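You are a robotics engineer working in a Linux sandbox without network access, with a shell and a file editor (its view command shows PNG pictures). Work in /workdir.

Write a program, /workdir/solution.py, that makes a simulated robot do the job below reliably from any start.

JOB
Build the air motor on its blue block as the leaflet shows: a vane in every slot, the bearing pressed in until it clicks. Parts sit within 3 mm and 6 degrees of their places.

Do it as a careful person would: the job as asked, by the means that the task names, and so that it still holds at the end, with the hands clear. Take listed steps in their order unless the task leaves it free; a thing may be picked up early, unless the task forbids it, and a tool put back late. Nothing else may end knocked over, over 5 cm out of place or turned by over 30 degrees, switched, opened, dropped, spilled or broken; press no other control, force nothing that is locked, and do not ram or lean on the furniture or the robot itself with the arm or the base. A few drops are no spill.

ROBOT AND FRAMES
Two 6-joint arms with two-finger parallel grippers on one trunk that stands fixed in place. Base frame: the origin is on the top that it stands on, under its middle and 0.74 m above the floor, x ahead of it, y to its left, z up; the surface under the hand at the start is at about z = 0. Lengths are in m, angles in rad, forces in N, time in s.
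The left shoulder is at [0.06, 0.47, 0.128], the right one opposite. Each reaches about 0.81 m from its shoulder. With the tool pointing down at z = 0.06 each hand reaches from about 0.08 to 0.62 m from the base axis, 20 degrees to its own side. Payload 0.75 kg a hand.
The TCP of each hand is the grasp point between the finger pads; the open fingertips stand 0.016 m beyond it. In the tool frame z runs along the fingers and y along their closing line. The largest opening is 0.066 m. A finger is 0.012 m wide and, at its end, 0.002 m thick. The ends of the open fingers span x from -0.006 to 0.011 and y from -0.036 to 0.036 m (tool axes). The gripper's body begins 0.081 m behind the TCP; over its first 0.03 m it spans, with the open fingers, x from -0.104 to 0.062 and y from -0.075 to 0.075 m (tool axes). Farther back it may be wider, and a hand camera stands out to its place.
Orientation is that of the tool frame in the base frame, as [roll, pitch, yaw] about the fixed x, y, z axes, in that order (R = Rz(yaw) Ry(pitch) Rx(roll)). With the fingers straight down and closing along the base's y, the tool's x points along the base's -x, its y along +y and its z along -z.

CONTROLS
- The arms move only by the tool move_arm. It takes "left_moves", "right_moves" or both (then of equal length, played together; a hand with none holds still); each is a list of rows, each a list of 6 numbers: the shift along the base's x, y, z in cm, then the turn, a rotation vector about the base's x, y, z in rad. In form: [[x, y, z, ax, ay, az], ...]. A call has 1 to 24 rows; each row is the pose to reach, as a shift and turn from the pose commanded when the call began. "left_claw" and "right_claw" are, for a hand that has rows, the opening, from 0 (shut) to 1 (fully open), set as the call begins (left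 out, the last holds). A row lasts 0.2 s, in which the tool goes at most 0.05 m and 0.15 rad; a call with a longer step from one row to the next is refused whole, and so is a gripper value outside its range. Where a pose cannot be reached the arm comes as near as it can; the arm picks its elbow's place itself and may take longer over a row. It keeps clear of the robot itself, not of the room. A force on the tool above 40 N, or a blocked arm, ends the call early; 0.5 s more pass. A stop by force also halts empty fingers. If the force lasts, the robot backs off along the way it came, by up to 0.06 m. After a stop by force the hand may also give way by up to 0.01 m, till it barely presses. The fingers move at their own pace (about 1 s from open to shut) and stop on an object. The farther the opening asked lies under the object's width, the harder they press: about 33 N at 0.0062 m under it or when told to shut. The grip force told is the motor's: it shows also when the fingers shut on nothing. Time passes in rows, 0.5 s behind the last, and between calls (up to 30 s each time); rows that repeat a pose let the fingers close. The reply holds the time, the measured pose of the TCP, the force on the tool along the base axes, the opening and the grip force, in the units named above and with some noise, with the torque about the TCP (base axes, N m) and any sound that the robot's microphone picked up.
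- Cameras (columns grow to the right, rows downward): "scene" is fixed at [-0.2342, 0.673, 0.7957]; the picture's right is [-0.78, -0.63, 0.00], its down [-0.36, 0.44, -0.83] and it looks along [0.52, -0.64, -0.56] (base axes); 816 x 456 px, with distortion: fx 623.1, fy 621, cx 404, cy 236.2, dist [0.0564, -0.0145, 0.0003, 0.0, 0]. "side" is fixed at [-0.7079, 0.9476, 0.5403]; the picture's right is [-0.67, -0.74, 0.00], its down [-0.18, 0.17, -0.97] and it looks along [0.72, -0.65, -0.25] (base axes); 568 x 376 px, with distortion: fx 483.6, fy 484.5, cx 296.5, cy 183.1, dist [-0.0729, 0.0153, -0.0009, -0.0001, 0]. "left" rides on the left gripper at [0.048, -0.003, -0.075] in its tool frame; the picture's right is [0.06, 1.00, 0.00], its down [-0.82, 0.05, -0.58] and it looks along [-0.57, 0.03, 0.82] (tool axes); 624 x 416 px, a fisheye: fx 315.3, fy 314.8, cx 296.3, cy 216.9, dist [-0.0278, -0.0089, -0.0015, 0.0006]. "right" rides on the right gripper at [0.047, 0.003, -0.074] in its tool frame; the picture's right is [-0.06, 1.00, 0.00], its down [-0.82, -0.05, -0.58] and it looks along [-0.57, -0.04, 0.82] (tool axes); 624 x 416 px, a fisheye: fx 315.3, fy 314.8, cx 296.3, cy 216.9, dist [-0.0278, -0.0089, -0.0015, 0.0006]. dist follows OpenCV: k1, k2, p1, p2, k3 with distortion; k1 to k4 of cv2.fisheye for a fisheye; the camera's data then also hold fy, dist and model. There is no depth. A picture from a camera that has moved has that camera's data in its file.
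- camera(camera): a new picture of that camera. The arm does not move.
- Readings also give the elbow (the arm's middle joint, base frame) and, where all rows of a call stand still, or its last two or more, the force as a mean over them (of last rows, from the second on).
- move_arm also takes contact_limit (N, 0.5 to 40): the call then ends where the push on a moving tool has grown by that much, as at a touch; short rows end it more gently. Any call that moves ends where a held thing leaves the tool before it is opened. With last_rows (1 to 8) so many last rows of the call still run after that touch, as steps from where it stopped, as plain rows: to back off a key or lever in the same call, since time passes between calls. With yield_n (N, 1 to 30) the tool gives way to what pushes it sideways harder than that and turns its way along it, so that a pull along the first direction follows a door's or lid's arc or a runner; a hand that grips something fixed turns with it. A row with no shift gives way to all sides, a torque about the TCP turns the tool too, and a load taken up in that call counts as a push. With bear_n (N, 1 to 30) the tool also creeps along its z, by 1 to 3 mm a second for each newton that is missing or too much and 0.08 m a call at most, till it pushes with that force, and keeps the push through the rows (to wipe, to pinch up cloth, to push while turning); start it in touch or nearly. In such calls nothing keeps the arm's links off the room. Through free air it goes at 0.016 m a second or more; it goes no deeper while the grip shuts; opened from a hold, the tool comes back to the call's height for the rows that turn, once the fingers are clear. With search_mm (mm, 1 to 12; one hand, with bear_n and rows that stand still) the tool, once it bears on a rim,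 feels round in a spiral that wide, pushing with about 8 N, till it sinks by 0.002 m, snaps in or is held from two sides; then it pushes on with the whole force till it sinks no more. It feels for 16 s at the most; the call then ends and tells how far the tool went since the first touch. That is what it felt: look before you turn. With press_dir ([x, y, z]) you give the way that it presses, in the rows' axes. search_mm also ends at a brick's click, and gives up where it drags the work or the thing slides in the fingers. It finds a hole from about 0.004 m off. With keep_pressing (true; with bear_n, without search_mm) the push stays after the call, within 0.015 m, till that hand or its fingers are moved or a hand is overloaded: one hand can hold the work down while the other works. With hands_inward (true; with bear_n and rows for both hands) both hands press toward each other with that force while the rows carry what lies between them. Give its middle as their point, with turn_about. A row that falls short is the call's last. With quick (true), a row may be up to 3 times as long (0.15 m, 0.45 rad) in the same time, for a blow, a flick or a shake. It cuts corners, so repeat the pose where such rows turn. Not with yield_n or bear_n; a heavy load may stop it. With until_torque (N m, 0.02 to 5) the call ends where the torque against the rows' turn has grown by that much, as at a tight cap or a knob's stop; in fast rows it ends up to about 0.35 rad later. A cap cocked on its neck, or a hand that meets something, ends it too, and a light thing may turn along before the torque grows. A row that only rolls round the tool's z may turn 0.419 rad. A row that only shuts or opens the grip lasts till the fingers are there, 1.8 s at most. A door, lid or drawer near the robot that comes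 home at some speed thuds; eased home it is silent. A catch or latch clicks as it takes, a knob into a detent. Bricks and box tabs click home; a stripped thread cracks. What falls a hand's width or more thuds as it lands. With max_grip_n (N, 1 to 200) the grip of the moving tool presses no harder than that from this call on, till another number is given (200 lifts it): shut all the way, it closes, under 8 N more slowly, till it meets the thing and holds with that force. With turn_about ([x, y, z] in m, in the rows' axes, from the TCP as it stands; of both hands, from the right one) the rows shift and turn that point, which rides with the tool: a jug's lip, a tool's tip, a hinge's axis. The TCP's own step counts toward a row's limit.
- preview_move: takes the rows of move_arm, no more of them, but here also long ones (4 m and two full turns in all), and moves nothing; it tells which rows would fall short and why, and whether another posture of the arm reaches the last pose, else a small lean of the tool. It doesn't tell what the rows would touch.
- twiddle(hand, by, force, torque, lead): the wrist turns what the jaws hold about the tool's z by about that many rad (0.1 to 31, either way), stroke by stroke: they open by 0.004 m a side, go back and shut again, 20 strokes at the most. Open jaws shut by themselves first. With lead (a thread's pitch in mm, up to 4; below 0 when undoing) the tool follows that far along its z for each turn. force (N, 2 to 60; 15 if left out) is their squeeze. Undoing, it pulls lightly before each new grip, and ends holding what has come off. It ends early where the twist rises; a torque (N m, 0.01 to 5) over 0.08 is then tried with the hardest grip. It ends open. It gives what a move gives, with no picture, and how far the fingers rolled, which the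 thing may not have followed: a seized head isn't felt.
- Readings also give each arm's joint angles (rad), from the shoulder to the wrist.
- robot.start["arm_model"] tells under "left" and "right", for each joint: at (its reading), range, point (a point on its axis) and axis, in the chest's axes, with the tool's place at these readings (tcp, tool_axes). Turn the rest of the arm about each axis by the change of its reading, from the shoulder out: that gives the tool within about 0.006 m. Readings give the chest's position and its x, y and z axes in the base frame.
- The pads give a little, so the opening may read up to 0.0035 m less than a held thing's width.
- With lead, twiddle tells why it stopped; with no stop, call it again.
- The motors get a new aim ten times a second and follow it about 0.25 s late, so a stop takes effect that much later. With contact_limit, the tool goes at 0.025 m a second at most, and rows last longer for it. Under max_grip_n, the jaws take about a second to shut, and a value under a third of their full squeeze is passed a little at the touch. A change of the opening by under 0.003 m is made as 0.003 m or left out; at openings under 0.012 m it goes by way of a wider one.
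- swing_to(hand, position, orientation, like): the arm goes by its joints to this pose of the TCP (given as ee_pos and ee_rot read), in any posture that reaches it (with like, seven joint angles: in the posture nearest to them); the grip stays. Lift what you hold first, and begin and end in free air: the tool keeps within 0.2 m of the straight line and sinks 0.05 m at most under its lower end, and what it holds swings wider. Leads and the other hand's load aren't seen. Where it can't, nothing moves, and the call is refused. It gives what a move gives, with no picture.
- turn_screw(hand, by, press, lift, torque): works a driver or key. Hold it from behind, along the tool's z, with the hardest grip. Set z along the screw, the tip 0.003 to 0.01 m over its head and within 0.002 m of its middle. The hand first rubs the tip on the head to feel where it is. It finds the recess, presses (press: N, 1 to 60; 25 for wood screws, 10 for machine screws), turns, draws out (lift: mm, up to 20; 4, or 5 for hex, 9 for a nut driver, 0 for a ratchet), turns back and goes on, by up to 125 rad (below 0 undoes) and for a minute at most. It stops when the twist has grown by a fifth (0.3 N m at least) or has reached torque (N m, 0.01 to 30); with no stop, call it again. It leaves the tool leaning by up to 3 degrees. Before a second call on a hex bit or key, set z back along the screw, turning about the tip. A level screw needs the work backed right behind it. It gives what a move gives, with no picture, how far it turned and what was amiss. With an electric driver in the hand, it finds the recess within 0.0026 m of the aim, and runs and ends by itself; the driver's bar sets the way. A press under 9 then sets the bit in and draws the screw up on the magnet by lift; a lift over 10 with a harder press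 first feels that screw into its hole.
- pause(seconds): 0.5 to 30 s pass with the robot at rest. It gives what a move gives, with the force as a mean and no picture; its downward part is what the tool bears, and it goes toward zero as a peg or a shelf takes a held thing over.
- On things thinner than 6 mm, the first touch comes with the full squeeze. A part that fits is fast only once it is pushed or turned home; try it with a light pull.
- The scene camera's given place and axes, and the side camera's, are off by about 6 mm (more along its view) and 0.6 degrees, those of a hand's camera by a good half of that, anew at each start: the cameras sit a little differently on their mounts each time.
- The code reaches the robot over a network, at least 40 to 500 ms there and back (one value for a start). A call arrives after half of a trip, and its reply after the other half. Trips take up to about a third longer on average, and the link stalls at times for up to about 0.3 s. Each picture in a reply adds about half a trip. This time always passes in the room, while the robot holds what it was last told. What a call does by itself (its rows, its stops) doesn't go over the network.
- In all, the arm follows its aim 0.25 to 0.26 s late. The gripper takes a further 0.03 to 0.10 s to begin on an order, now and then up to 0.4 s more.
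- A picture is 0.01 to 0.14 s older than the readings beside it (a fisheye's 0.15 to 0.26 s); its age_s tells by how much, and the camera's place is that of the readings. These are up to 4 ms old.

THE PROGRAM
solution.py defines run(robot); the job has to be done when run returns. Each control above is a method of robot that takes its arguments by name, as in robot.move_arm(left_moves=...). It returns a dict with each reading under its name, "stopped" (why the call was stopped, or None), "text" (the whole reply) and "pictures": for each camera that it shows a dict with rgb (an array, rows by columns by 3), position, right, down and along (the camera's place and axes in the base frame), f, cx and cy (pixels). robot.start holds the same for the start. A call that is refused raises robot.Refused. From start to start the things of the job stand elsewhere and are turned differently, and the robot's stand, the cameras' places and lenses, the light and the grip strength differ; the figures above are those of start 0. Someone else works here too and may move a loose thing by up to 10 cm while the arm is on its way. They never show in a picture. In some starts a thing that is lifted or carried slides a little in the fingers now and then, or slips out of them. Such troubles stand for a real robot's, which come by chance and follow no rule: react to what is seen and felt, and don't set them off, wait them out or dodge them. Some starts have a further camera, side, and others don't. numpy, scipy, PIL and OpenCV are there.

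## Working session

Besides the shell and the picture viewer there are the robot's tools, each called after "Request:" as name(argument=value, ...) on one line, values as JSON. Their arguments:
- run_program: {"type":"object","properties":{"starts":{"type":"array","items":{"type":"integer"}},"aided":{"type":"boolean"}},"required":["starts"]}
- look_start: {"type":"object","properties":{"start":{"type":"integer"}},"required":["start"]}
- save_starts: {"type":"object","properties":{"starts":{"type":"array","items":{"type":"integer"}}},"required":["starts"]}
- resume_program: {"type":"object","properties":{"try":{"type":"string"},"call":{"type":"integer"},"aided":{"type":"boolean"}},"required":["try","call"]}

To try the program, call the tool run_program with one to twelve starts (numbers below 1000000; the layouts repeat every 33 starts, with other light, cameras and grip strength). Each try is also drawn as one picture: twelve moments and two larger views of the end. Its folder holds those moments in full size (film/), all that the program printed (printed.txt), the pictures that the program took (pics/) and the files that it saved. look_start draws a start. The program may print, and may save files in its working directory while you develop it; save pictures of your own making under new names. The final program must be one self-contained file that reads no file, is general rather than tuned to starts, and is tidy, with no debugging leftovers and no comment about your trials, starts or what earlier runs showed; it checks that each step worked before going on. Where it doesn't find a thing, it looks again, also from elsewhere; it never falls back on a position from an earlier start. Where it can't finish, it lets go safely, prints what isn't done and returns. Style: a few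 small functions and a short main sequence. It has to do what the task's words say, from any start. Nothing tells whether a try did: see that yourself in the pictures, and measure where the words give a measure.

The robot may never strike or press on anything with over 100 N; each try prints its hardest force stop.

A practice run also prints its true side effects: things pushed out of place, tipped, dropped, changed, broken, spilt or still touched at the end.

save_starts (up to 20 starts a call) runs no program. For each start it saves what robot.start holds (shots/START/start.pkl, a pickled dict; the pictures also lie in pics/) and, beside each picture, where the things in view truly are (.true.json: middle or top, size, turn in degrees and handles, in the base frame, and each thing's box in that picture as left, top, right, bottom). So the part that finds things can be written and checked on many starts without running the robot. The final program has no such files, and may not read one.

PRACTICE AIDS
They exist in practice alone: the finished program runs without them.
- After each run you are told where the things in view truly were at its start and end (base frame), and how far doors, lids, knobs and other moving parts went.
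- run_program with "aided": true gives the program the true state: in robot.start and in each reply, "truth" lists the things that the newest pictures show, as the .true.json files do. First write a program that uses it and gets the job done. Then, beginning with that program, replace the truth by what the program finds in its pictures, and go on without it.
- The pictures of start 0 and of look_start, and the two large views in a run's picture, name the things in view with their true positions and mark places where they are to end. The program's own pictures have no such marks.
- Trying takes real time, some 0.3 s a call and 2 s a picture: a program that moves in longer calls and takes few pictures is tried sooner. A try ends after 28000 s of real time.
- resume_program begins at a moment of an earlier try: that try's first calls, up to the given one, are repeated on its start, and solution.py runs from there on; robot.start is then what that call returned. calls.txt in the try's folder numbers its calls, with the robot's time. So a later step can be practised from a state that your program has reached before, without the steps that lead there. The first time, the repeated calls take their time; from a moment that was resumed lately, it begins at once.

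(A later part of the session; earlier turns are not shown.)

```bash
cd /workdir; cat src/c_outlines.py
```

```text
# ---------------------------------------------------------------- outlines (sizes in mm)

ANY, BRIGHT = np.zeros(3), np.ones(3) / 3
BLUE, RED, BRASS, BROWN = np.array([[-1, 0, 1], [1, -0.5, -0.5], [0.8, 0, -1], [1, -1.4, 0]])
STEEL = np.array([0, 0, 1.0])


def curve(points, tangents, colour):
    """Outline rows: point, tangent, and the colour that falls from the tangent's left to its right."""
    return np.hstack([points * MM, np.broadcast_to(tangents, points.shape), np.broadcast_to(colour, points.shape)])


def arc(middle, radius, colour, n, start=0.0, end=TURN):
    a = start + (end - start) * (np.arange(n) + 0.5) / n
    out = np.stack([np.cos(a), np.sin(a), 0 * a], 1)
    return curve(np.array(middle) + radius * out, np.cross([0, 0, 1], out), colour)


def line(a, b, colour, n):
    a, b = np.array(a, float), np.array(b, float)
    return curve(a + (b - a) * (np.arange(n)[:, None] + 0.5) / n, (b - a) / np.linalg.norm(b - a), colour)


def oblong(x, y, z, colour, spacing):
    corners = np.array([(x, -y, z), (x, y, z), (-x, y, z), (-x, -y, z), (x, -y, z)])
    return np.vstack([line(a, b, colour, max(1, int(np.linalg.norm(b - a) / spacing)))
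                      for a, b in zip(corners, corners[1:])])


def flanks(eye, radius, low, high, colour, n, foot=0):
    """The two lines where an eye sees the side of an upright round bar end, and foot points of its lower rim."""
    half = np.arccos(min(radius / (np.hypot(eye[0], eye[1]) + 1e-9), 1))
    ends = bearing_of(eye) + np.array([-half, half])
    (x0, x1), (y0, y1) = radius * np.cos(ends), radius * np.sin(ends)
    rows = np.vstack([line((x1, y1, low), (x1, y1, high), colour, n), line((x0, y0, high), (x0, y0, low), colour, n),
                      arc((0, 0, low), radius, colour, foot, *ends)])
    return rows if half > 0.3 else rows[:0]


def box_rim(eye, half, colour, spacing):
    """The rim of a box that stands on the origin, as an eye sees it."""
    half, middle = np.array(half), np.array([0, 0, half[2]])
    faces = np.vstack([np.eye(3), -np.eye(3)])
    facing = faces @ (eye - middle) > np.tile(half, 2)
    rows = []
    for front in faces[facing]:
        for back in faces[~facing]:
            along, centre = np.cross(front, back) * half, middle + (front + back) * half
            if along.any():
                rows.append(line(centre - along, centre + along, colour, max(int(2 * np.abs(along).max() / spacing), 6)))
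    return np.vstack(rows)


def placed(T, outline):
    return np.hstack([apply(T, outline[:, :3]), outline[:, 3:6] @ T[:3, :3].T, outline[:, 6:]])


def block_outline(eye):
    return np.vstack([oblong(60, 55, 34, BLUE, 5), arc((0, 0, 31.55), 28.66, [1, 0, 0], 50),
                      arc((0, 0, 31.55), 6.3, -BRIGHT, 16), arc((0, 24.7, 31.55), 2.17, -BRIGHT, 10)])


def cylinder_outline(eye):
    return np.vstack([arc((0, 0, 45), 29, ANY, 50), arc((0, -2.95, 45), 23.5, ANY, 40),
                      arc((0, 24.7, 45), 2.22, -BRIGHT, 12), flanks(eye, 29, 0, 45, ANY, 8, 16)])


def rotor_face(rim):
    sector = np.vstack([line((8.7, 2.2, 56), (18.4, 2.2, 56), BRIGHT, 4), line((18.4, -2.2, 56), (8.7, -2.2, 56), BRIGHT, 4),
                        arc((0, 0, 56), 19.35, rim, 5, 0.2, TURN / 6 - 0.2)])
    return np.vstack([placed(spin(k * TURN / 6), sector) for k in range(6)])


def rotor_outline(eye):
    return np.vstack([rotor_face(ANY), arc((0, 0, 83), 4.9, ANY, 14), flanks(eye, 6, 59, 80, ANY, 6),
                      flanks(eye, 19.6, 12.3, 55, ANY, 6, 20)])


def plate_outline(eye):
    return np.vstack([arc((0, 0, 12), 28.75, STEEL, 50), arc((0, 0, 12), 14.9, -BRIGHT, 30),
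                      arc((0, 24.75, 12), 2.45, -BRIGHT, 12)])


def bearing_outline(eye):
    return np.vstack([arc((0, 0, 8), 11.5, RED, 36), arc((0, 0, 8), 8.23, -RED, 26), arc((0, 0, 8), 6.42, ANY, 16)])


def pin_outline(eye):
    near, far = bearing_of(eye), bearing_of(-eye)
    return np.vstack([arc((0, 0, 0.2), 1.6, ANY, 7, near - 1, near + 1), flanks(eye, 2, 1, 20, ANY, 7),
                      arc((0, 0, 68), 1.6, BRASS, 7, far - 1, far + 1), flanks(eye, 2, 21, 67, BRASS, 17)])


def vane_outline(eye):
    return box_rim(eye, (5.5, 1.5, 22), BROWN, 2.2)


def pin_stand_outline(eye):
    return np.vstack([oblong(65, 32, 19, -BLUE, 5), arc((-30, 0, 19), 6.4, -BRIGHT, 16)])


def vane_holder_outline(eye):
    return oblong(112, 23, 18, -BLUE, 5)


def finger_edges(opening, sign):
    """Corners along one finger's silhouette in the hand camera, in the tool frame."""
    corners = np.array([(-31.9, 8.5, -69.4), (-16.64, 4.21, -27.05), (-1.36, -0.08, 15.27), (8.56, 0.33, 16.43),
                        (14.77, 15.39, -15.99), (21, 30.5, -48.4)])
    return (corners + [0, opening / MM / 2, 0]) * [1, sign, 1]


def fingers_outline(opening):
    return np.vstack([line(*finger_edges(opening, sign)[k:k + 2], sign * BRIGHT, n)
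                      for sign in (1, -1) for k, n in ((1, 16), (2, 6), (3, 16))])


def leaflet_outline(eye):
    return np.vstack([line((-210, -96 + 153 * k, 262 * k), (210, -96 + 153 * k, 262 * k), ANY, 22) for k in np.linspace(0, 1, 16)])


# ---------------------------------------------------------------- the things

TIPS = pose((0.0036, 0, 0.012))
LYING = np.array([1, 1, 0.1, 1, 1, 20]) * MM
SLIDING = np.array([1.2, 0.3, 2.5, 15, 70, 25]) * MM
STANDING = np.array([0.4, 0.4, 0.3, 30, 30, 0]) * MM


class Thing:
    """Something seen by its outline. Its pose counts from its parent: the table (None), a hand or another thing.

    drums are its solid round parts (radius, low, high), and deck hides what sticks in it below that height.
    pattern holds the level edges to search for, at the given turns and step. mark is a dark spot that tells how
    it is turned, among the multiples of the mark's last number. size is a part's width between the fingers,
    its height, the height at which it is held and the opening to take it with.
    """

    def __init__(self, name, outline, drums=(), deck=-np.inf, pattern=(), turns=(0,), step=0.002, mark=None, size=(0, 0, 0, 0)):
        self.name, self.outline, self.drums, self.deck = name, outline, drums, deck
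        self.pattern, self.turns, self.step, self.mark = pattern, turns, step, mark
        self.width, self.height, self.hold, self.opening = np.array(size) * MM
        self.put(None, None, np.zeros(6))

    def put(self, parent, at, spread):
        self.parent, self.at, self.cov = parent, at, np.diag(np.square(spread) + 1e-12)
        self.seen, self.fitting, self.found = 0, 0, False
        return self

    def doubt(self, share):
        self.cov = self.cov + np.diag(np.square(share * (SLIDING if self.held else LYING)))

    def shifted(self, x):
        """Held things slide and turn about the fingertips, others about their own origin."""
        change = pose(x[:3], x[3:])
        return TIPS @ change @ inverse(TIPS) @ self.at if self.held else self.at @ change

    @property
    def held(self):
        return isinstance(self.parent, Arm)

    @property
    def pose(self):
        return self.at if self.parent is None else self.parent.pose @ self.at

    @property
    def points(self):
        rims = [arc((0, 0, z), radius, ANY, 16) for radius, low, high in self.drums for z in (high, (low + high) / 2)]
        return apply(self.pose, np.vstack([self.outline(np.array([200, 100, 300])), *rims])[:, :3])

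    @property
    def share(self):
        return self.fitting / (self.seen + 4)


class Bench:
    """The two arms and what is known of the things on the table."""

    def __init__(self, robot):
        self.robot, self.arms = robot, [Arm(robot, side, self) for side in ('right', 'left')]
        self.leaflet = Thing('leaflet', leaflet_outline, turns=np.arange(-2, -1.15, 0.02), step=0.005, pattern=[
            line((-210, -96, 2), (210, -96, 2), STEEL, 30), line((210, 57, 262), (-210, 57, 262), STEEL, 30)])
        self.block = Thing('block', block_outline, deck=33, turns=np.arange(0, np.pi, 0.06), step=0.003,
                           pattern=[oblong(60, 55, 34, BLUE, 8), arc((0, 0, 32), 29, -BLUE, 30)],
                           mark=(0, 24.7, 31.5, np.pi / 2), size=(120, 34, 0, 0))
        self.holder = Thing('vane holder', vane_holder_outline, deck=19, turns=np.arange(0, np.pi, 0.04), step=0.003,
                            pattern=[oblong(112, 23, 18, -BLUE, 7)])
        self.stand = Thing('pin stand', pin_stand_outline, deck=20, turns=np.arange(0, np.pi, 0.06), step=0.003,
                           pattern=[oblong(65, 32, 19, -BLUE, 7)], mark=(-30, 0, 19, np.pi))
        self.cylinder = Thing('cylinder', cylinder_outline, [(29, 0, 45)], turns=np.arange(8) * TURN / 8, pattern=[
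            arc((0, 0, 45), 29, -BRIGHT, 30), arc((0, 0, 0), 29, -BRIGHT, 30), arc((0, 0, 45), 29, BLUE, 24),
            arc((0, -3, 45), 23.5, -BLUE, 24)], mark=(0, 24.7, 45, 0.01), size=(58, 45, 30, 66))
        self.plate = Thing('front plate', plate_outline, [(28.7, 0, 12)], step=0.0015, pattern=[
            arc((0, 0, 12), 29, BLUE, 40), arc((0, 0, 12), 29, BRIGHT, 30), arc((0, 0, 6), 6.5, -BRIGHT, 12)],
            mark=(0, 24.7, 12, 0.01), size=(57.5, 12, 6.5, 66))
        self.rotor = Thing('rotor', rotor_outline, [(19.3, 12, 56), (6, 0, 82)], turns=np.arange(8) * TURN / 48, step=0.0015,
                           pattern=[rotor_face(STEEL), arc((0, 0, 56), 19.5, BLUE, 24)], size=(12, 83, 70, 34))
        self.bearing = Thing('bearing', bearing_outline, [(13.8, 0, 8)], step=0.0012, size=(28, 8, 6, 46),
                             pattern=[arc((0, 0, 8), 11.8, RED, 30), arc((0, 0, 8), 7.8, -RED, 20)])
        self.loose = [self.block, self.holder, self.stand, self.cylinder, self.plate, self.rotor, self.bearing]
        self.pin = Thing('pin', pin_outline, [(2, 0, 68)], size=(4, 68, 27, 24))
        self.pin.put(self.stand, pose((0.038, 0, 0.005)), STANDING * 1.5)
        self.vanes = [Thing('vane', vane_outline, size=(3, 44, 36, 20)).put(
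            self.holder, flat(0.036 * (k - 2.5), 0, np.pi / 2, 0.006), STANDING + 2 * LYING * [0.2, 0.2, 0, 0, 0, 1]) for k in range(6)]
        self.stack = [self.block]

    def obstacles(self, *but):
        """Points on the camera pole and on all known things that are not in a hand."""
        pole = [arc((0, 0, z), 46 if z < 60 else 22, ANY, 12)[:, :3] for z in range(20, 700, 20)]
        things = [thing for thing in [self.leaflet, *self.loose, self.pin, *self.vanes]
                  if thing not in but and not thing.held and (thing.parent or thing).at is not None]
        return np.vstack(pole + [thing.points for thing in things])
```

```bash
cd /workdir; cat src/d_arm.py
```

```text
# ---------------------------------------------------------------- the arms

WIDE, NEAR, FINE = (30, 20, 12, 8, 4, 2.5, 2.5), (10, 6, 4, 2.5, 2.5), (5, 3, 2.5)
OPEN = 0.066
FRICTION = np.array([3, 15, 10, 3, 5, 5]) * 1e-3
GENTLY = np.array([0.3, 0.7, 0.7, 0.3, 0.7, 0.3])


BODY = np.array([[(-109, -80, -150), (67, 80, -76)], [(-40, -40, -240), (40, 40, -150)], [(30, -25, -76), (67, 25, -62)]]) * MM


def gap_to_hand(points, shut, opened):
    """The least distance of points in the tool frame from the gripper, with fingers that move between two openings."""
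    points = np.column_stack([points[:, 0], np.abs(points[:, 1]), points[:, 2]])
    rise = np.clip(0.016 - points[:, 2:], 0, 0.08)
    finger = ([-0.0014, shut / 2, -0.076] + rise * [-0.36, 0, 0], [0.0086, opened / 2 + 0.002, 0.016] + rise * [0.19, 0.45, 0])
    return min(np.linalg.norm(points - np.clip(points, *box), axis=1).min(initial=0.05) for box in (finger, *BODY))


class Arm:
    """One arm with its camera. It learns how the true hand differs from the readings and from the commands."""

    def __init__(self, robot, side, bench):
        self.robot, self.side, self.bench, self.reply = robot, side, bench, robot.start
        self.shoulder = np.add(robot.start['chest position'], robot.start['arm_model'][side]['point'][1])
        self.command = self.reading
        self.mount = inverse(self.reading) @ Picture(robot.start['pictures'][side]).eye
        self.errors, self.slack = np.zeros(14), np.zeros(6)
        self.lag, self.way = np.array([0, -2, 14, 0, 0, 0]) * 1e-3, np.zeros(6)
        self.aim, self.usual_lag, self.parked = self.joints, self.lag, False

    @property
    def reading(self):
        T = pose(self.reply[self.side + '_ee_pos'])
        T[:3, :3] = Rotation.from_euler('xyz', self.reply[self.side + '_ee_rot']).as_matrix()
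        return T

    @property
    def joints(self):
        return joints_for(self.shoulder, self.reading)

    @property
    def opening(self):
        return self.reply[self.side + '_gripper_width']

    @property
    def push(self):
        return self.reply[self.side + '_ft_force'][2]

    @property
    def pose(self):
        return self.hand_at(self.joints + self.slack, self.errors)

    def hand_at(self, q, errors):
        """True hand pose for joint readings; errors are six joint offsets, two sags and the camera's seat."""
        sag = [0, errors[6] * np.sin(q[1] + 0.2), errors[7] * np.sin(q[1] + q[2]), 0, 0, 0]
        return tool_at(self.shoulder, q + errors[:6] + sag)

    def readings_for(self, T):
        q = joints_for(self.shoulder, T)
        return q - self.errors[:6] - [0, self.errors[6] * np.sin(q[1] + 0.2), self.errors[7] * np.sin(q[1] + q[2]), 0, 0, 0]

    def eye_at(self, hand, errors):
        return hand @ self.mount @ pose(errors[8:11], errors[11:14])

    # seeing

    def picture(self, fingers_hidden=True):
        picture = Picture(self.robot.camera(camera=self.side)['pictures'][self.side])
        picture.eye = self.eye_at(self.pose, self.errors)
        for sign in (1, -1) if fingers_hidden else ():
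            corners = finger_edges(self.opening, sign) + np.outer([2, 2, 1, 0, 0, 0], [0, sign, 0])
            rim = np.vstack([line(a, b, ANY, 8) for a, b in zip(corners, corners[1:])])[:, :3]
            picture.cover(apply(inverse(picture.eye) @ self.pose, rim))
        return picture

    def frames(self, things, errors, slack, shifts):
        """The things in the camera's frame, for a guess at all that is unknown."""
        world = {self: self.hand_at(self.joints + slack, errors)}
        for thing, shift in zip(things, np.reshape(shifts, (-1, 6))):
            base = np.eye(4) if thing.parent is None else world[thing.parent] if thing.parent in world else thing.parent.pose
            world[thing] = base @ thing.shifted(shift)
        camera = inverse(self.eye_at(world[self], errors))
        return [camera @ world[thing] for thing in things]

    def fit(self, picture, things, reaches):
        cov = block_diag(np.eye(6) * 0.002 ** 2, *[thing.cov for thing in things])
        x, cov, counts = adjust(picture, things, lambda x: self.frames(things, self.errors, self.slack + x[:6], x[6:]), cov, reaches)
        for thing, count in zip(things, counts):
            thing.seen, thing.fitting = count
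            thing.found = thing.fitting >= max(0.45 * thing.seen - 4, 4 * thing.held) and np.sum(counts, 0)[1] >= 20
        return x, cov

    def look(self, picture, things, reaches=FINE):
        """Measures the things (parents first) and the hand's own slack in one picture, if all of them fit."""
        x, cov = self.fit(picture, things, reaches)
        if not all(thing.found for thing in things):
            return False
        self.slack = self.slack + x[:6]
        for k, thing in enumerate(things):
            own = slice(6 + 6 * k, 12 + 6 * k)
            thing.at, thing.cov = thing.shifted(x[own]), cov[own, own]
        return True

    # moving

    def send(self, poses, **options):
        """Plays poses as rows; where the robot had its own say, the command is taken up again from the readings."""
        rows = [[*(100 * (T[:3, 3] - self.command[:3, 3])), *turn_of(T @ inverse(self.command))] for T in poses]
        self.reply = self.robot.move_arm(**{self.side + '_moves': np.array(rows).tolist()}, **options)
        self.command = poses[-1]
        if self.reply['stopped'] or 'bear_n' in options:
            self.aim = self.joints
            self.command = tool_at(self.shoulder, self.aim + self.way * FRICTION - self.lag)
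        return not self.reply['stopped']

    def follow(self, waypoints, **options):
        """Goes through joint readings; each joint is commanded ahead by as much as its friction holds it back."""
        if np.isnan(waypoints).any():
            raise Trouble('a place is out of reach')
        poses, q, rest = [], joints_for(self.shoulder, self.command), self.aim
        for self.aim in waypoints:
            turning = np.abs(self.aim - rest) > 0.002
            self.way, rest = np.where(turning, np.sign(self.aim - rest), self.way), np.where(turning, self.aim, rest)
            goal = np.clip(self.aim + self.way * FRICTION - self.lag, LOWEST, HIGHEST)
            n = 1 + int(max(np.abs(goal - q) @ [0.75, 0.75, 0.5, 0.2, 0.2, 0] / 0.045, np.abs(goal - q).sum() / 0.14))
            poses += [tool_at(self.shoulder, q + (goal - q) * k / n) for k in range(1, n + 1)]
            q = goal
        return all(self.send(poses[k:k + 24], **options) for k in range(0, len(poses), 24))

    def learn(self, gain=1.0):
        """Takes what the joints have fallen short of their aim as the lag to expect."""
        short = gain * (self.joints + self.slack - self.aim)
        self.aim, self.lag = self.aim + short, self.lag + short

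    def grip(self, opening):
        self.send([self.command] * 2, **{self.side + '_claw': float(np.clip(opening / OPEN, 0, 1))})

    def holds(self, part):
        return max(part.width - 0.003, 0.0009) < self.opening < part.width + 0.002

    def rise(self, height):
        self.learn(GENTLY)
        self.straight(up(height) @ self.pose, 0.006)

    def above(self, q, height):
        """The same posture, raised from the shoulder till the TCP is at least that high."""
        for _ in range(3):
            tcp = self.hand_at(q, self.errors)[:3, 3]
            q = q - [0, max(height - tcp[2], 0) / max(np.linalg.norm(tcp - self.shoulder), 0.2), 0, 0, 0, 0]
        return q

    def way_down(self, T, height):
        """Joint readings that end at T with every joint last turning its usual way, so that friction repeats."""
        way = [self.readings_for(up(height * share) @ T) for share in (1, 1, 1, 0.9, 0.6, 0.3, 0)]
        return np.array(way) - np.outer([0, 1, 0.4, 0, 0, 0, 0], [0.009, 0, 0, 0.01, 0, 0.012])

    def clearance(self, q, obstacles, openings=(0, OPEN)):
        """The least distance of the hand and forearm from the obstacles, and of the gripper's body from the table."""
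        hand = self.hand_at(q, self.errors)
        points = apply(inverse(hand), obstacles)
        points = points[np.all(np.abs(points + [0.02, 0, 0.1]) < [0.14, 0.13, 0.17], 1)]
        elbow = apply(pose(self.shoulder, (0, 0, q[0])) @ pose(turn=(0, q[1], 0)), UPPER_ARM)
        forearm = apply(hand, [0, 0, -HAND]) - elbow
        along = np.clip((obstacles - elbow) @ forearm / FOREARM ** 2, 0, 1)
        lowest = hand[2, 3] + np.min(BODY[0] * hand[2, :3], axis=0).sum()
        beside = np.linalg.norm(elbow + along[:, None] * forearm - obstacles, axis=1).min() - 0.04
        return min(gap_to_hand(points, *openings), lowest, beside)

    def drawn_in(self, q):
        return np.array([q[0], -0.35, 1.95, 0, 1.55, q[5]])

    def route(self, goal):
        """The lowest way to a posture that keeps clear, swung round at full reach or with the hand drawn in."""
        obstacles, routes = self.bench.obstacles(), []
        for height in (0.2, 0.26, 0.33):
            for corners in ([self.aim, goal], [self.aim, self.drawn_in(self.aim), self.drawn_in(goal), goal]):
                way = [self.above(q, height) for a, b in zip(corners, corners[1:])
                       for q in np.linspace(a, b, 2 + int(np.abs(b - a)[:5].max() / 0.12))]
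                room = min(self.clearance(q, obstacles) for q in way)
                if room > 0.035:
                    return way
                routes.append((room, way))
        return max(routes, key=lambda route: route[0])[1]

    def travel(self, T):
        """Goes over everything and comes down to T; the other arm makes way."""
        for other in self.bench.arms:
            if other is not self:
                other.park()
        way = self.way_down(T, 0.025)
        near = np.linalg.norm(self.pose[:2, 3] - T[:2, 3]) < 0.02 and np.abs(way[0] - self.aim)[3:].max() < 0.3
        self.slack, self.lag, self.parked = np.zeros(6), self.usual_lag, False
        if not self.follow([*([] if near else self.route(way[0])), *way]):
            raise Trouble('the arm met something on its way')
        self.learn()
        self.usual_lag = self.lag

    def park(self):
        if not self.parked:
            goal = np.array([0.45 * np.sign(self.shoulder[1]), -0.5, 1.7, 0, 1.9, 0])
            self.parked = self.follow([*self.route(goal), goal])

    def approach(self, T):
        self.follow(self.way_down(T, 0.018))

    def straight(self, T, step=0.004, **options):
        """Moves in a straight line from where the hand is aimed to T."""
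        start = self.hand_at(self.aim, self.errors)
        shift, turn = T[:3, 3] - start[:3, 3], turn_of(inverse(start) @ T)
        n = 1 + int(max(np.linalg.norm(shift) / step, np.linalg.norm(turn) / (8 * step)))
        return self.follow([self.readings_for(pose(shift * s) @ start @ pose(turn=turn * s))
                            for s in np.arange(1, n + 1) / n], **options)
```

```bash
cd /workdir; cat src/e_finding.py
```

```text
# ---------------------------------------------------------------- finding things

TABLE = np.array([(-0.2, -0.62), (0.68, 0.4)])


def search(picture, thing, area, count=3):
    """The best places (score, pose) for a thing's pattern in an area of the table."""
    pattern, step = np.vstack(thing.pattern), thing.step
    rim = int(np.linalg.norm(pattern[:, :2], axis=1).max() / step) + 2
    xs, ys = [np.arange(low - rim * step, high + rim * step, step) for low, high in np.transpose(area)]
    kinds, kind_of = np.unique(pattern[:, [2, 6, 7, 8]], axis=0, return_inverse=True)
    falls = []
    for z, *colour in kinds:
        uv = picture.pixels(apply(inverse(picture.eye), np.stack(np.meshgrid(xs, ys, z, indexing='ij'), -1)[:, :, 0]))
        plan = cv2.GaussianBlur(picture.sample(np.log(picture.rgb + 12) @ np.float32(colour), uv), (0, 0), 0.8)
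        fall = -np.array(np.gradient(plan)) * cv2.erode(picture.sample(picture.mask, uv), np.ones((5, 5)))
        falls.append(fall / (np.hypot(*fall) + 0.025))
    best = np.full((len(xs) - 2 * rim, len(ys) - 2 * rim), -1.0)
    best_turn = np.zeros(best.shape)
    for turn in thing.turns:
        score = np.zeros(best.shape, np.float32)
        for (x, y, _, tx, ty, *_), kind in zip(placed(spin(turn), pattern).tolist(), kind_of.ravel()):
            i, j = rim + round(x / step), rim + round(y / step)
            fall = falls[kind][:, i:i + best.shape[0], j:j + best.shape[1]]
            score += ty * fall[0] - tx * fall[1]
        best_turn[score > best] = turn
        best = np.maximum(best, score)
    places = []
    for _ in range(count):
        i, j = np.unravel_index(np.argmax(best), best.shape)
        places.append((best[i, j] / len(pattern), flat(xs[i + rim], ys[j + rim], best_turn[i, j])))
        cv2.circle(best, (int(j), int(i)), int(0.03 / step), -1, -1)
    return places


def turned_by_mark(picture, thing):
    """The thing's pose, turned so that its mark lies on the darkest spot."""
    turns = np.arange(0, TURN - 1e-6, thing.mark[3])
    spot = arc(thing.mark[:3], 1.2, ANY, 8)[:, :3]
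    uv = picture.pixels(np.array([apply(inverse(picture.eye) @ thing.pose @ spin(turn), spot) for turn in turns]))
    light = picture.sample(picture.rgb, uv).mean((1, 2)) + 255 * (1 - picture.sample(picture.mask, uv).min(1))
    return thing.at @ spin(turns[np.argmin(light)])


def reachable(arm, T):
    q = arm.readings_for(T)
    return bool(np.all((q > LOWEST + 0.08) & (q < HIGHEST - 0.05)))


def view_of(arm, point, distance, yaw=0.0, lean=0.0):
    """A hand pose that looks at a point from a distance, leaning outwards or standing off as far as it must."""
    outward, obstacles = bearing_of(point - arm.shoulder), arm.bench.obstacles()
    for further in (0, 0.04, 0.09, 0.15):
        for more in np.arange(0, 1.05 - lean, 0.1):
            T = pose(point) @ spin(outward) @ pose(turn=(0, -more, 0)) @ pointing_down(yaw, lean) @ up(-distance - further)
            if reachable(arm, T) and reachable(arm, up(0.025) @ T) and T[2, 3] > 0.12 \
                    and arm.clearance(arm.readings_for(T), obstacles) > 0.035:
                return T
    raise Trouble('a place cannot be viewed')


def around(thing, reach):
    return thing.pose[:2, 3] + np.array([[-reach], [reach]])


def spot(arm, picture, thing, reach):
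    """Seeks a loose thing in a picture, within reach of where it was."""
    before = thing.at
    for _, at in search(picture, thing, around(thing, reach)):
        thing.put(None, at, LYING * [2, 2, 1, 1, 1, 3])
        if arm.look(picture, [thing], NEAR) and thing.mark:
            picture.eye = arm.eye_at(arm.pose, arm.errors)
            arm.look(picture, [thing.put(None, turned_by_mark(picture, thing), LYING)])
        print(' spot', thing.name, round(_, 2), thing.seen, thing.fitting, (thing.at - before)[:2, 3] * 1e3, np.degrees(yaw_of(thing.at)).round(1))
        if thing.found:
            return True
    thing.put(None, before, LYING)
    return False


def locate(arm, thing):
    """Finds a loose thing anew from close by, or from further off if it is not there."""
    for distance, reach, yaw in ((0.1, 0.04, 0), (0.22, 0.13, 0), (0.2, 0.13, 1)):
        arm.travel(view_of(arm, apply(thing.pose, [0, 0, 0.03]), distance, yaw))
        if spot(arm, arm.picture(), thing, reach):
            return
    raise Trouble(f'the {thing.name} is not where it was')


def calibrate(arm, block):
    """Learns the arm's joint offsets and its camera's seat from several views of the block and of the fingers."""
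    fingers = Thing('fingers', lambda eye: fingers_outline(arm.opening)).put(arm, np.eye(4), np.zeros(6))
    cov = np.diag(np.array([20, 4, 15, 30, 30, 60, 2, 8, 3, 3, 6, 6, 6, 6, 20, 20, 0.1, 1, 1, 100]) ** 2 * 1e-6)
    good = 0
    for distance, yaw, lean in ((0.17, 0, 0), (0.13, 0, 0.4), (0.12, 0.8, 0), (0.12, -0.8, 0), (0.1, 0.3, -0.2), (0.1, -0.3, 0.2)):
        arm.travel(view_of(arm, apply(block.pose, [0, 0, 0.034]), distance, yaw, lean))
        picture = arm.picture(False)
        if not good:
            block.at = search(picture, block, around(block, 0.12))[0][1]
        x, after, counts = adjust(
            picture, [block, fingers],
            lambda x: arm.frames([block, fingers], arm.errors + x[:14], x[20:], np.append(x[14:20], np.zeros(6))),
            block_diag(cov, np.eye(6) * 0.0012 ** 2), WIDE)
        print('calibrate', counts, np.round((arm.errors + x[:14]) * 1e3, 1))
        if counts[0][1] > max(60, 0.55 * counts[0][0]):
            arm.errors, block.at, cov, good = arm.errors + x[:14], block.shifted(x[14:20]), after[:20, :20], good + 1
            picture.eye = arm.eye_at(arm.hand_at(arm.joints + x[20:], arm.errors), arm.errors)
            block.at = turned_by_mark(picture, block)
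    return block.put(None, block.at, LYING).at


def agree(arms, places):
    """Turns each arm's zero about its shoulder so that both find the block at the same place."""
    swings = [[*np.cross([0, 0, 1], at[:3, 3] - arm.shoulder)[:2], 0.3] for arm, at in zip(arms, places)]
    apart = [*(places[1] - places[0])[:2, 3], 0.3 * yaw_of(inverse(places[0]) @ places[1]), 0, 0]
    turns = np.linalg.lstsq(np.vstack([np.transpose(swings) * [1, -1], 0.1 * np.eye(2)]), apart, rcond=None)[0]
    for arm, turn in zip(arms, turns):
        arm.errors[0] += turn


def survey(arm):
    """Pictures of the arm's side of the table from high above."""
    pictures, inwards = [], -np.sign(arm.shoulder[1])
    for waist, reach, lean in ((0.1, 0.26, -0.1), (0.3, 0.33, 0.2), (0.9, 0.33, 0.25), (1.3, 0.26, -0.1), (1.55, 0.25, 0.4)):
        T = spin(inwards * waist) @ pose((reach, 0, 0.31)) @ pointing_down(0, lean)
        arm.travel(pose((*arm.shoulder[:2], 0)) @ T)
        pictures.append(arm.picture())
    return pictures
```

```bash
cd /workdir; cat src/f_steps.py
```

```text
# ---------------------------------------------------------------- handling

ALL_ROUND = np.arange(24) * TURN / 24
SLIDES = ((0, 0), (0, 0), (0.006, 0), (0.012, 0), (0, 0.15), (0, -0.15))


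def strain(arm, T, obstacles, openings=(0, OPEN)):
    """How awkward it is to work at a hand pose and above it; infinite without reach or room."""
    postures = np.array([arm.readings_for(up(height) @ T) for height in (0, 0.03, 0.06)])
    play = np.minimum(postures - LOWEST, HIGHEST - postures)
    if not np.all(play > 0.04):
        return np.inf
    room = arm.clearance(postures[0], obstacles, openings)
    return np.inf if room < 0.001 else np.mean(0.6 / play) + 0.002 / room + 0.05 * np.sum(postures[0, [3, 5]] ** 2)


def plan(bench, part, seats, yaws=ALL_ROUND, arms=None):
    """The arm, the grip and the number of the seat with which a part is moved most easily."""
    obstacles, ways = bench.obstacles(part), []
    for lean in np.arange(0.15 if part.width < 0.005 else -0.3, 0.91, 0.15):
        for arm in arms or bench.arms:
            for yaw in yaws:
                grip = up(part.hold + 0.003 * abs(lean)) @ pointing_down(yaw, lean) @ inverse(TIPS)
                cost = strain(arm, part.pose @ grip, obstacles, (part.width, part.opening)) + 3 * lean ** 2
                if cost < np.inf:
                    ways += [(cost + strain(arm, seat @ grip, obstacles, (part.width, part.width + 0.012))
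                              + 50 * (seat - bench.block.pose)[:2, 3] @ (seat @ spin(yaw))[:2, 0], arm, grip, k)
                             for k, seat in enumerate(seats)]
    cost, *way = min(ways, key=lambda way: way[0], default=[np.inf])
    if cost == np.inf:
        raise Trouble(f'the {part.name} is out of reach')
    print('plan', part.name, way[0].side, round(cost, 2), 'lean', round(np.pi - tilt_of(way[1]), 2), way[0].readings_for(part.pose @ way[1]), way[0].readings_for(seats[way[2]] @ way[1]))
    return way


def miss(now, wanted):
    """Sideways and upward distance, tilt and turn between two poses of a thing."""
    d = inverse(wanted) @ now
    return np.array([*d[:3, 3], tilt_of(d), yaw_of(d)])


def follow_slide(arm, picture, things, margin):
    """Fits the things, and once more with the last one slid or swung in the fingers; that must fit better by the margin."""
    part, involved = things[-1], (arm, *things)
    before, best, bar = [dict(vars(thing)) for thing in involved], None, 0
    for slide, swing in SLIDES:
        if best:
            part.at = part.shifted([0, 0, 0, 0, swing, 0]) @ up(-slide)
            part.doubt(1)
            arm.look(picture, things, WIDE[1:])
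        if part.mark and (best or margin < 0.1):
            part.at = turned_by_mark(picture, part)
            part.cov = part.cov + np.diag([0, 0, 0, 0, 0, 0.02 ** 2])
        arm.look(picture, things, NEAR)
        if not best or part.share > bar:
            if best: print(' slid', part.name, round(bar - margin, 2), round(part.share, 2), miss(part.at, before[-1]['at']) * 1e3, turn_of(part.at @ inverse(before[-1]['at'])) * 1e3)
            best, bar = [dict(vars(thing)) for thing in involved], part.share + margin * (not best)
        for thing, state in zip(involved, best if bar > 0.9 or (slide, swing) == SLIDES[-1] else before):
            vars(thing).update(state)
        if bar > 0.9:
            break


def track(arm, things, margin=0.2):
    """Measures things that are about where they were; allows for more if they do not fit."""
    picture, part, seat = arm.picture(), things[-1], things[-1].at
    for thing in things:
        thing.doubt(0 if thing.held else 0.2)
    if part.held:
        if not arm.holds(part):
            raise Trouble(f'the {part.name} has slipped from the fingers')
        follow_slide(arm, picture, things, margin)
        if margin > 0.1 and np.any(np.abs(miss(part.at, seat)) > [0.003, 0.003, 0.003, 0.08, 0.08]):
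            raise Slid
    else:
        arm.look(picture, things, NEAR)
    if not all(thing.found for thing in things):
        for thing in [thing for thing in things if not thing.found]:
            if thing.parent is None:
                spot(arm, picture, thing, 0.03)
            else:
                thing.doubt(1)
        if not arm.look(picture, things, WIDE[2:]):
            print('lost sight', [(t.name, t.seen, t.fitting) for t in things])
            raise Trouble('the ' + ' and the '.join(thing.name for thing in things if not thing.found) + ' cannot be seen')
    return picture


def settle(arm, things, wanted, point, tolerance):
    """Looks and comes down anew till the hand is at wanted(); the tolerance holds for a frame that rides with it."""
    for k in range(9):
        track(arm, things)
        off = miss(arm.pose @ point(), wanted() @ point())
        print(' settle', things[-1].name, np.round(off * 1e3, 2), [(t.seen, t.fitting) for t in things], np.round(np.sqrt(np.diag(things[-1].cov)) * 1e3, 2))
        if np.all(np.abs(off) < np.array(tolerance) * MM * (1 + 0.1 * k)):
            return
        arm.learn(1 if k < 2 else 0.6)
        arm.approach(wanted())
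    raise Trouble('the hand does not settle')


def reach_for(arm, part, grip, opening, things):
    """Brings the open fingers down round a part."""
    clear = part.height - apply(grip, TIPS[:3, 3])[2] + 0.01
    arm.grip(opening)
    arm.travel(up(clear + 0.012) @ part.pose @ grip)
    settle(arm, things, lambda: up(clear) @ part.pose @ grip, lambda: inverse(grip) @ up(part.hold), (1, 1, 3, 20, 20))
    for height in (0.006, 0):
        arm.learn(GENTLY)
        arm.straight(up(height) @ part.pose @ grip)
    track(arm, things)
    print(' round', miss(arm.pose @ inverse(grip) @ up(part.hold), part.pose @ up(part.hold)) * 1e3, [(t.seen, t.fitting) for t in things])


def grasp(arm, part, grip):
    reach_for(arm, part, grip, part.opening, arm.bench.stack if part in arm.bench.stack else
              [thing for thing in (part.parent, part) if thing])
    arm.grip(0)
    print(' width', arm.opening, arm.reply[arm.side + '_grip_force'])
    if not arm.holds(part):
        raise Trouble(f'the fingers missed the {part.name}')


def pick(arm, part, grip):
    grasp(arm, part, grip)
    off = inverse(TIPS) @ inverse(arm.pose) @ part.pose @ grip @ TIPS
    before = TIPS @ pose(off[:3, 3] * [1, 0, 1], turn_of(off) * [0, 1, part.name != 'vane']) @ inverse(grip @ TIPS)
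    part.put(arm, before, SLIDING * [0.5, 0.5, 0.2, 0.5, 0.3, 0.5])
    arm.rise(0.04)
    track(arm, [part], 0.08)
    arm.first = part.at
    print(' held', part.seen, part.fitting, np.round((part.at[:3, 3] - before[:3, 3]) * 1e3, 1), np.round(turn_of(part.at @ inverse(before)) * 1e3), np.round(np.sqrt(np.diag(part.cov)) * 1e3, 2), tell(part.name))


def step_aside(arm, T, thing):
    """Goes to the height and turn of the hand pose T, where the camera sees a thing's top past the fingers."""
    top, eye = apply(thing.pose, [0, 0, thing.height]), arm.eye_at(T, arm.errors)[:3, 3]
    rays = [T[:3, :3] @ [-0.21, side, 1] for side in (0.4, -0.4)]
    views = [pose(top - eye - ray * (top - eye)[2] / ray[2]) @ T for ray in rays]
    arm.travel(min(views, key=lambda view: strain(arm, view, arm.bench.obstacles())))


def peek(arm, part, height):
    """From beside the motor, measures how the part sits in the fingers and how the pin leans."""
    bench = arm.bench
    step_aside(arm, height @ inverse(part.at), bench.pin if part.mark else bench.stack[-1])
    if part.mark:
        bench.pin.cov = np.diag(STANDING ** 2 + 1e-12)
    part.doubt(0.2)
    track(arm, bench.stack + [part], 0.08)
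    print(' peek', part.name, part.seen, part.fitting, miss(part.at, arm.first) * 1e3, np.sqrt(np.diag(part.cov)) * 1e3, tell(part.name)[-1:], (bench.pin.seen, bench.pin.fitting, apply(bench.pin.at, [0, 0, .068]) * 1e3) if part.mark else '')
    part.put(arm, part.at, np.zeros(6))


def lower(arm, part, place, stops):
    """Lowers the part from stop to stop, taking aim at each; tells whether it got to the last."""
    free = arm.push
    for height in stops:
        arm.learn(GENTLY)
        arm.straight(place(height) @ inverse(part.at), 0.002)
        track(arm, arm.bench.stack + [part])
        short = miss(part.pose, place(height))[2]
        print(' lower', part.name, round(height * 1e3, 1), np.round(miss(part.pose, place(height)) * 1e3, 2), np.round(arm.push - free, 1), [(t.seen, t.fitting) for t in arm.bench.stack + [part]], tell(part.name)[-1:] if part.name != 'vane' else vanes()[-1:])
        if arm.push - free > 6 and short > 0.001:
            break
    return height + short < max(stops[-1], -0.001) + 0.003


def insert(arm, part, parent, home, stops, tolerance):
    """Takes aim at the first stop and lowers the part through the others; draws back and aims anew where it sticks."""
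    bench, stops = arm.bench, np.array(stops) * MM
    stack_top = max(thing.pose[2, 3] + thing.height for thing in bench.stack)

    def place(height):
        shift = np.append(nudge @ arm.pose[:2, :2].T * MM, height)
        if part.mark:
            top = apply(bench.pin.at, [0, 0, bench.pin.height])
            share = np.clip((home[2, 3] + height - top[2] + 0.027) / 0.02, 0, 1)
            shift += share * bench.block.pose[:3, :3] @ ((top - PIN_HOME[:3, 3]) * [1, 1, 0])
        return pose(shift) @ parent.pose @ home

    for nudge in NUDGES:
        peek(arm, part, place(max(stops[0] + 0.02, stack_top + 0.02 - (parent.pose @ home)[2, 3])))
        arm.travel(place(stops[0] + 0.01) @ inverse(part.at))
        try:
            settle(arm, bench.stack + [part], lambda: place(stops[0]) @ inverse(part.at), lambda: part.at, tolerance)
            if lower(arm, part, place, stops[1:]):
                return
        except Slid:
            print(' SLID')
        arm.rise(stops[0] + 0.015 - miss(part.pose, place(0))[2])
    raise Trouble(f'the {part.name} does not go in')


def height_of(arm, part, heights):
    """At which of these heights over its place a part shows best."""
    picture, home, scores = track(arm, arm.bench.stack), part.at, []
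    for height in heights:
        part.at = up(height) @ home
        arm.fit(picture, arm.bench.stack + [part], FINE)
        scores.append(2 * part.fitting - part.seen)
    print(' heights', scores)
    part.at = up(heights[np.argmax(scores)]) @ home
    return heights[np.argmax(scores)] if max(scores) > 0 else np.inf


def let_go(arm, part):
    arm.grip(part.width + 0.012)
    arm.rise(0.045)
    arm.grip(OPEN)


def install(bench, part, parent, homes, stops, tolerance, yaws=ALL_ROUND):
    """Moves a part to the handiest of its homes on the parent."""
    arm, grip, k = plan(bench, part, [up(max(stops[-1], 0) * MM) @ parent.pose @ home for home in homes], yaws)
    pick(arm, part, grip)
    insert(arm, part, parent, homes[k], stops, tolerance)
    if part is bench.pin:
        arm.send([arm.command] * 10, bear_n=6, search_mm=2, press_dir=[0, 0, -1])
        print(' seated', miss(part.pose, parent.pose @ homes[k]) * 1e3, arm.reply['stopped'])
    part.put(parent, homes[k], STANDING if part is bench.pin else LYING * [0.6, 0.6, 5, 1, 1, 1])
    let_go(arm, part)
    return arm


def confirm(arm, part):
    home = part.at
    part.cov[2, 2] = 0.003 ** 2
    arm.bench.stack.append(part)
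    for k in range(2):
        if k: step_aside(arm, arm.pose, part)
        track(arm, arm.bench.stack)
        print(' placed', part.name, miss(part.at, home) * 1e3, np.sqrt(np.diag(part.cov)) * 1e3, [(t.seen, t.fitting) for t in arm.bench.stack], tell(part.name))


# ---------------------------------------------------------------- the steps of the leaflet

PIN_HOME = pose((0, 0.0247, 0.0197))
NUDGES = np.array([(0, 0), (0, 0), (0.7, 0), (-0.7, 0), (0, 0.6), (0, -0.6), (1.4, 0), (-1.4, 0)])


def set_pin(bench):
    homes = [PIN_HOME @ spin(yaw) for yaw in ALL_ROUND[::2]]
    confirm(install(bench, bench.pin, bench.block, homes, (15, 6), (0.5, 0.5, 2, 20, 100)), bench.pin)


def set_cylinder(bench):
    stops = (61, 53, 46, 37, 27, 17, 8, 2, -3)
    confirm(install(bench, bench.cylinder, bench.block, [up(0.031)], stops, (0.35, 0.35, 2, 15, 10)), bench.cylinder)


def set_rotor(bench):
    homes = [flat(0, 0, yaw, 0.0203) for yaw in ALL_ROUND[::4]]
    stops = (60, 49, 41, 31, 21, 14, 8, 2, -3)
    confirm(install(bench, bench.rotor, bench.block, homes, stops, (1, 1, 3, 20, 20)), bench.rotor)


def set_vane(bench):
    vane = next(vane for vane in bench.vanes if vane.parent is not bench.rotor)
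    homes = [spin(yaw) @ flat(0.0139, 0, half, 0.011) for yaw in ALL_ROUND[::4] for half in (0, np.pi)]
    homes = [home for home in homes if all(np.linalg.norm((other.at - home)[:2, 3]) > 0.008
                                           for other in bench.vanes if other.parent is bench.rotor)]
    arm = install(bench, vane, bench.rotor, homes, (49, 41, 32), (0.7, 0.45, 2, 20, 20), (0, np.pi))
    step_aside(arm, arm.pose, bench.rotor)
    print(' placed vane', height_of(arm, vane, np.arange(0, 33, 4) * MM), vanes())


def set_plate(bench):
    stops = (31, 22, 14, 8, 2, -3)
    confirm(install(bench, bench.plate, bench.block, [up(0.076)], stops, (0.7, 0.7, 2, 15, 10)), bench.plate)


def set_bearing(bench):
    homes = [flat(0, 0, yaw, 0.082) for yaw in ALL_ROUND[::2]]
    arm = install(bench, bench.bearing, bench.block, homes, (25, 16, 10, 6), (0.6, 0.6, 2, 20, 100))
    print(' placed bearing', height_of(arm, bench.bearing, np.arange(0, 21, 2) * MM), tell('bearing'))


def press_bearing(bench):
    bearing = bench.bearing
    bearing.hold, bearing.opening, bearing.width = 0.016, 0.019, 0.013
    arm, grip, _ = plan(bench, bearing, [bearing.pose])
    bearing.height = 0.02
    reach_for(arm, bearing, grip, 0.019, bench.stack + [bearing])
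    for force in (8, 16, 24, 30):
        arm.send([arm.command] * 10, bear_n=force, press_dir=[0, 0, -1])
        print(' press', force, miss(arm.pose @ inverse(grip), bearing.pose) * 1e3, arm.reply[arm.side + '_ft_force'], tell('bearing'), said(arm), list(arm.reply))
    arm.rise(0.05)
    arm.grip(OPEN)
    bearing.at = up(0.082 - bearing.at[2, 3]) @ bearing.at
    print(' pressed bearing', height_of(arm, bench.bearing, np.arange(-2, 9, 1) * MM), tell('bearing'))
```

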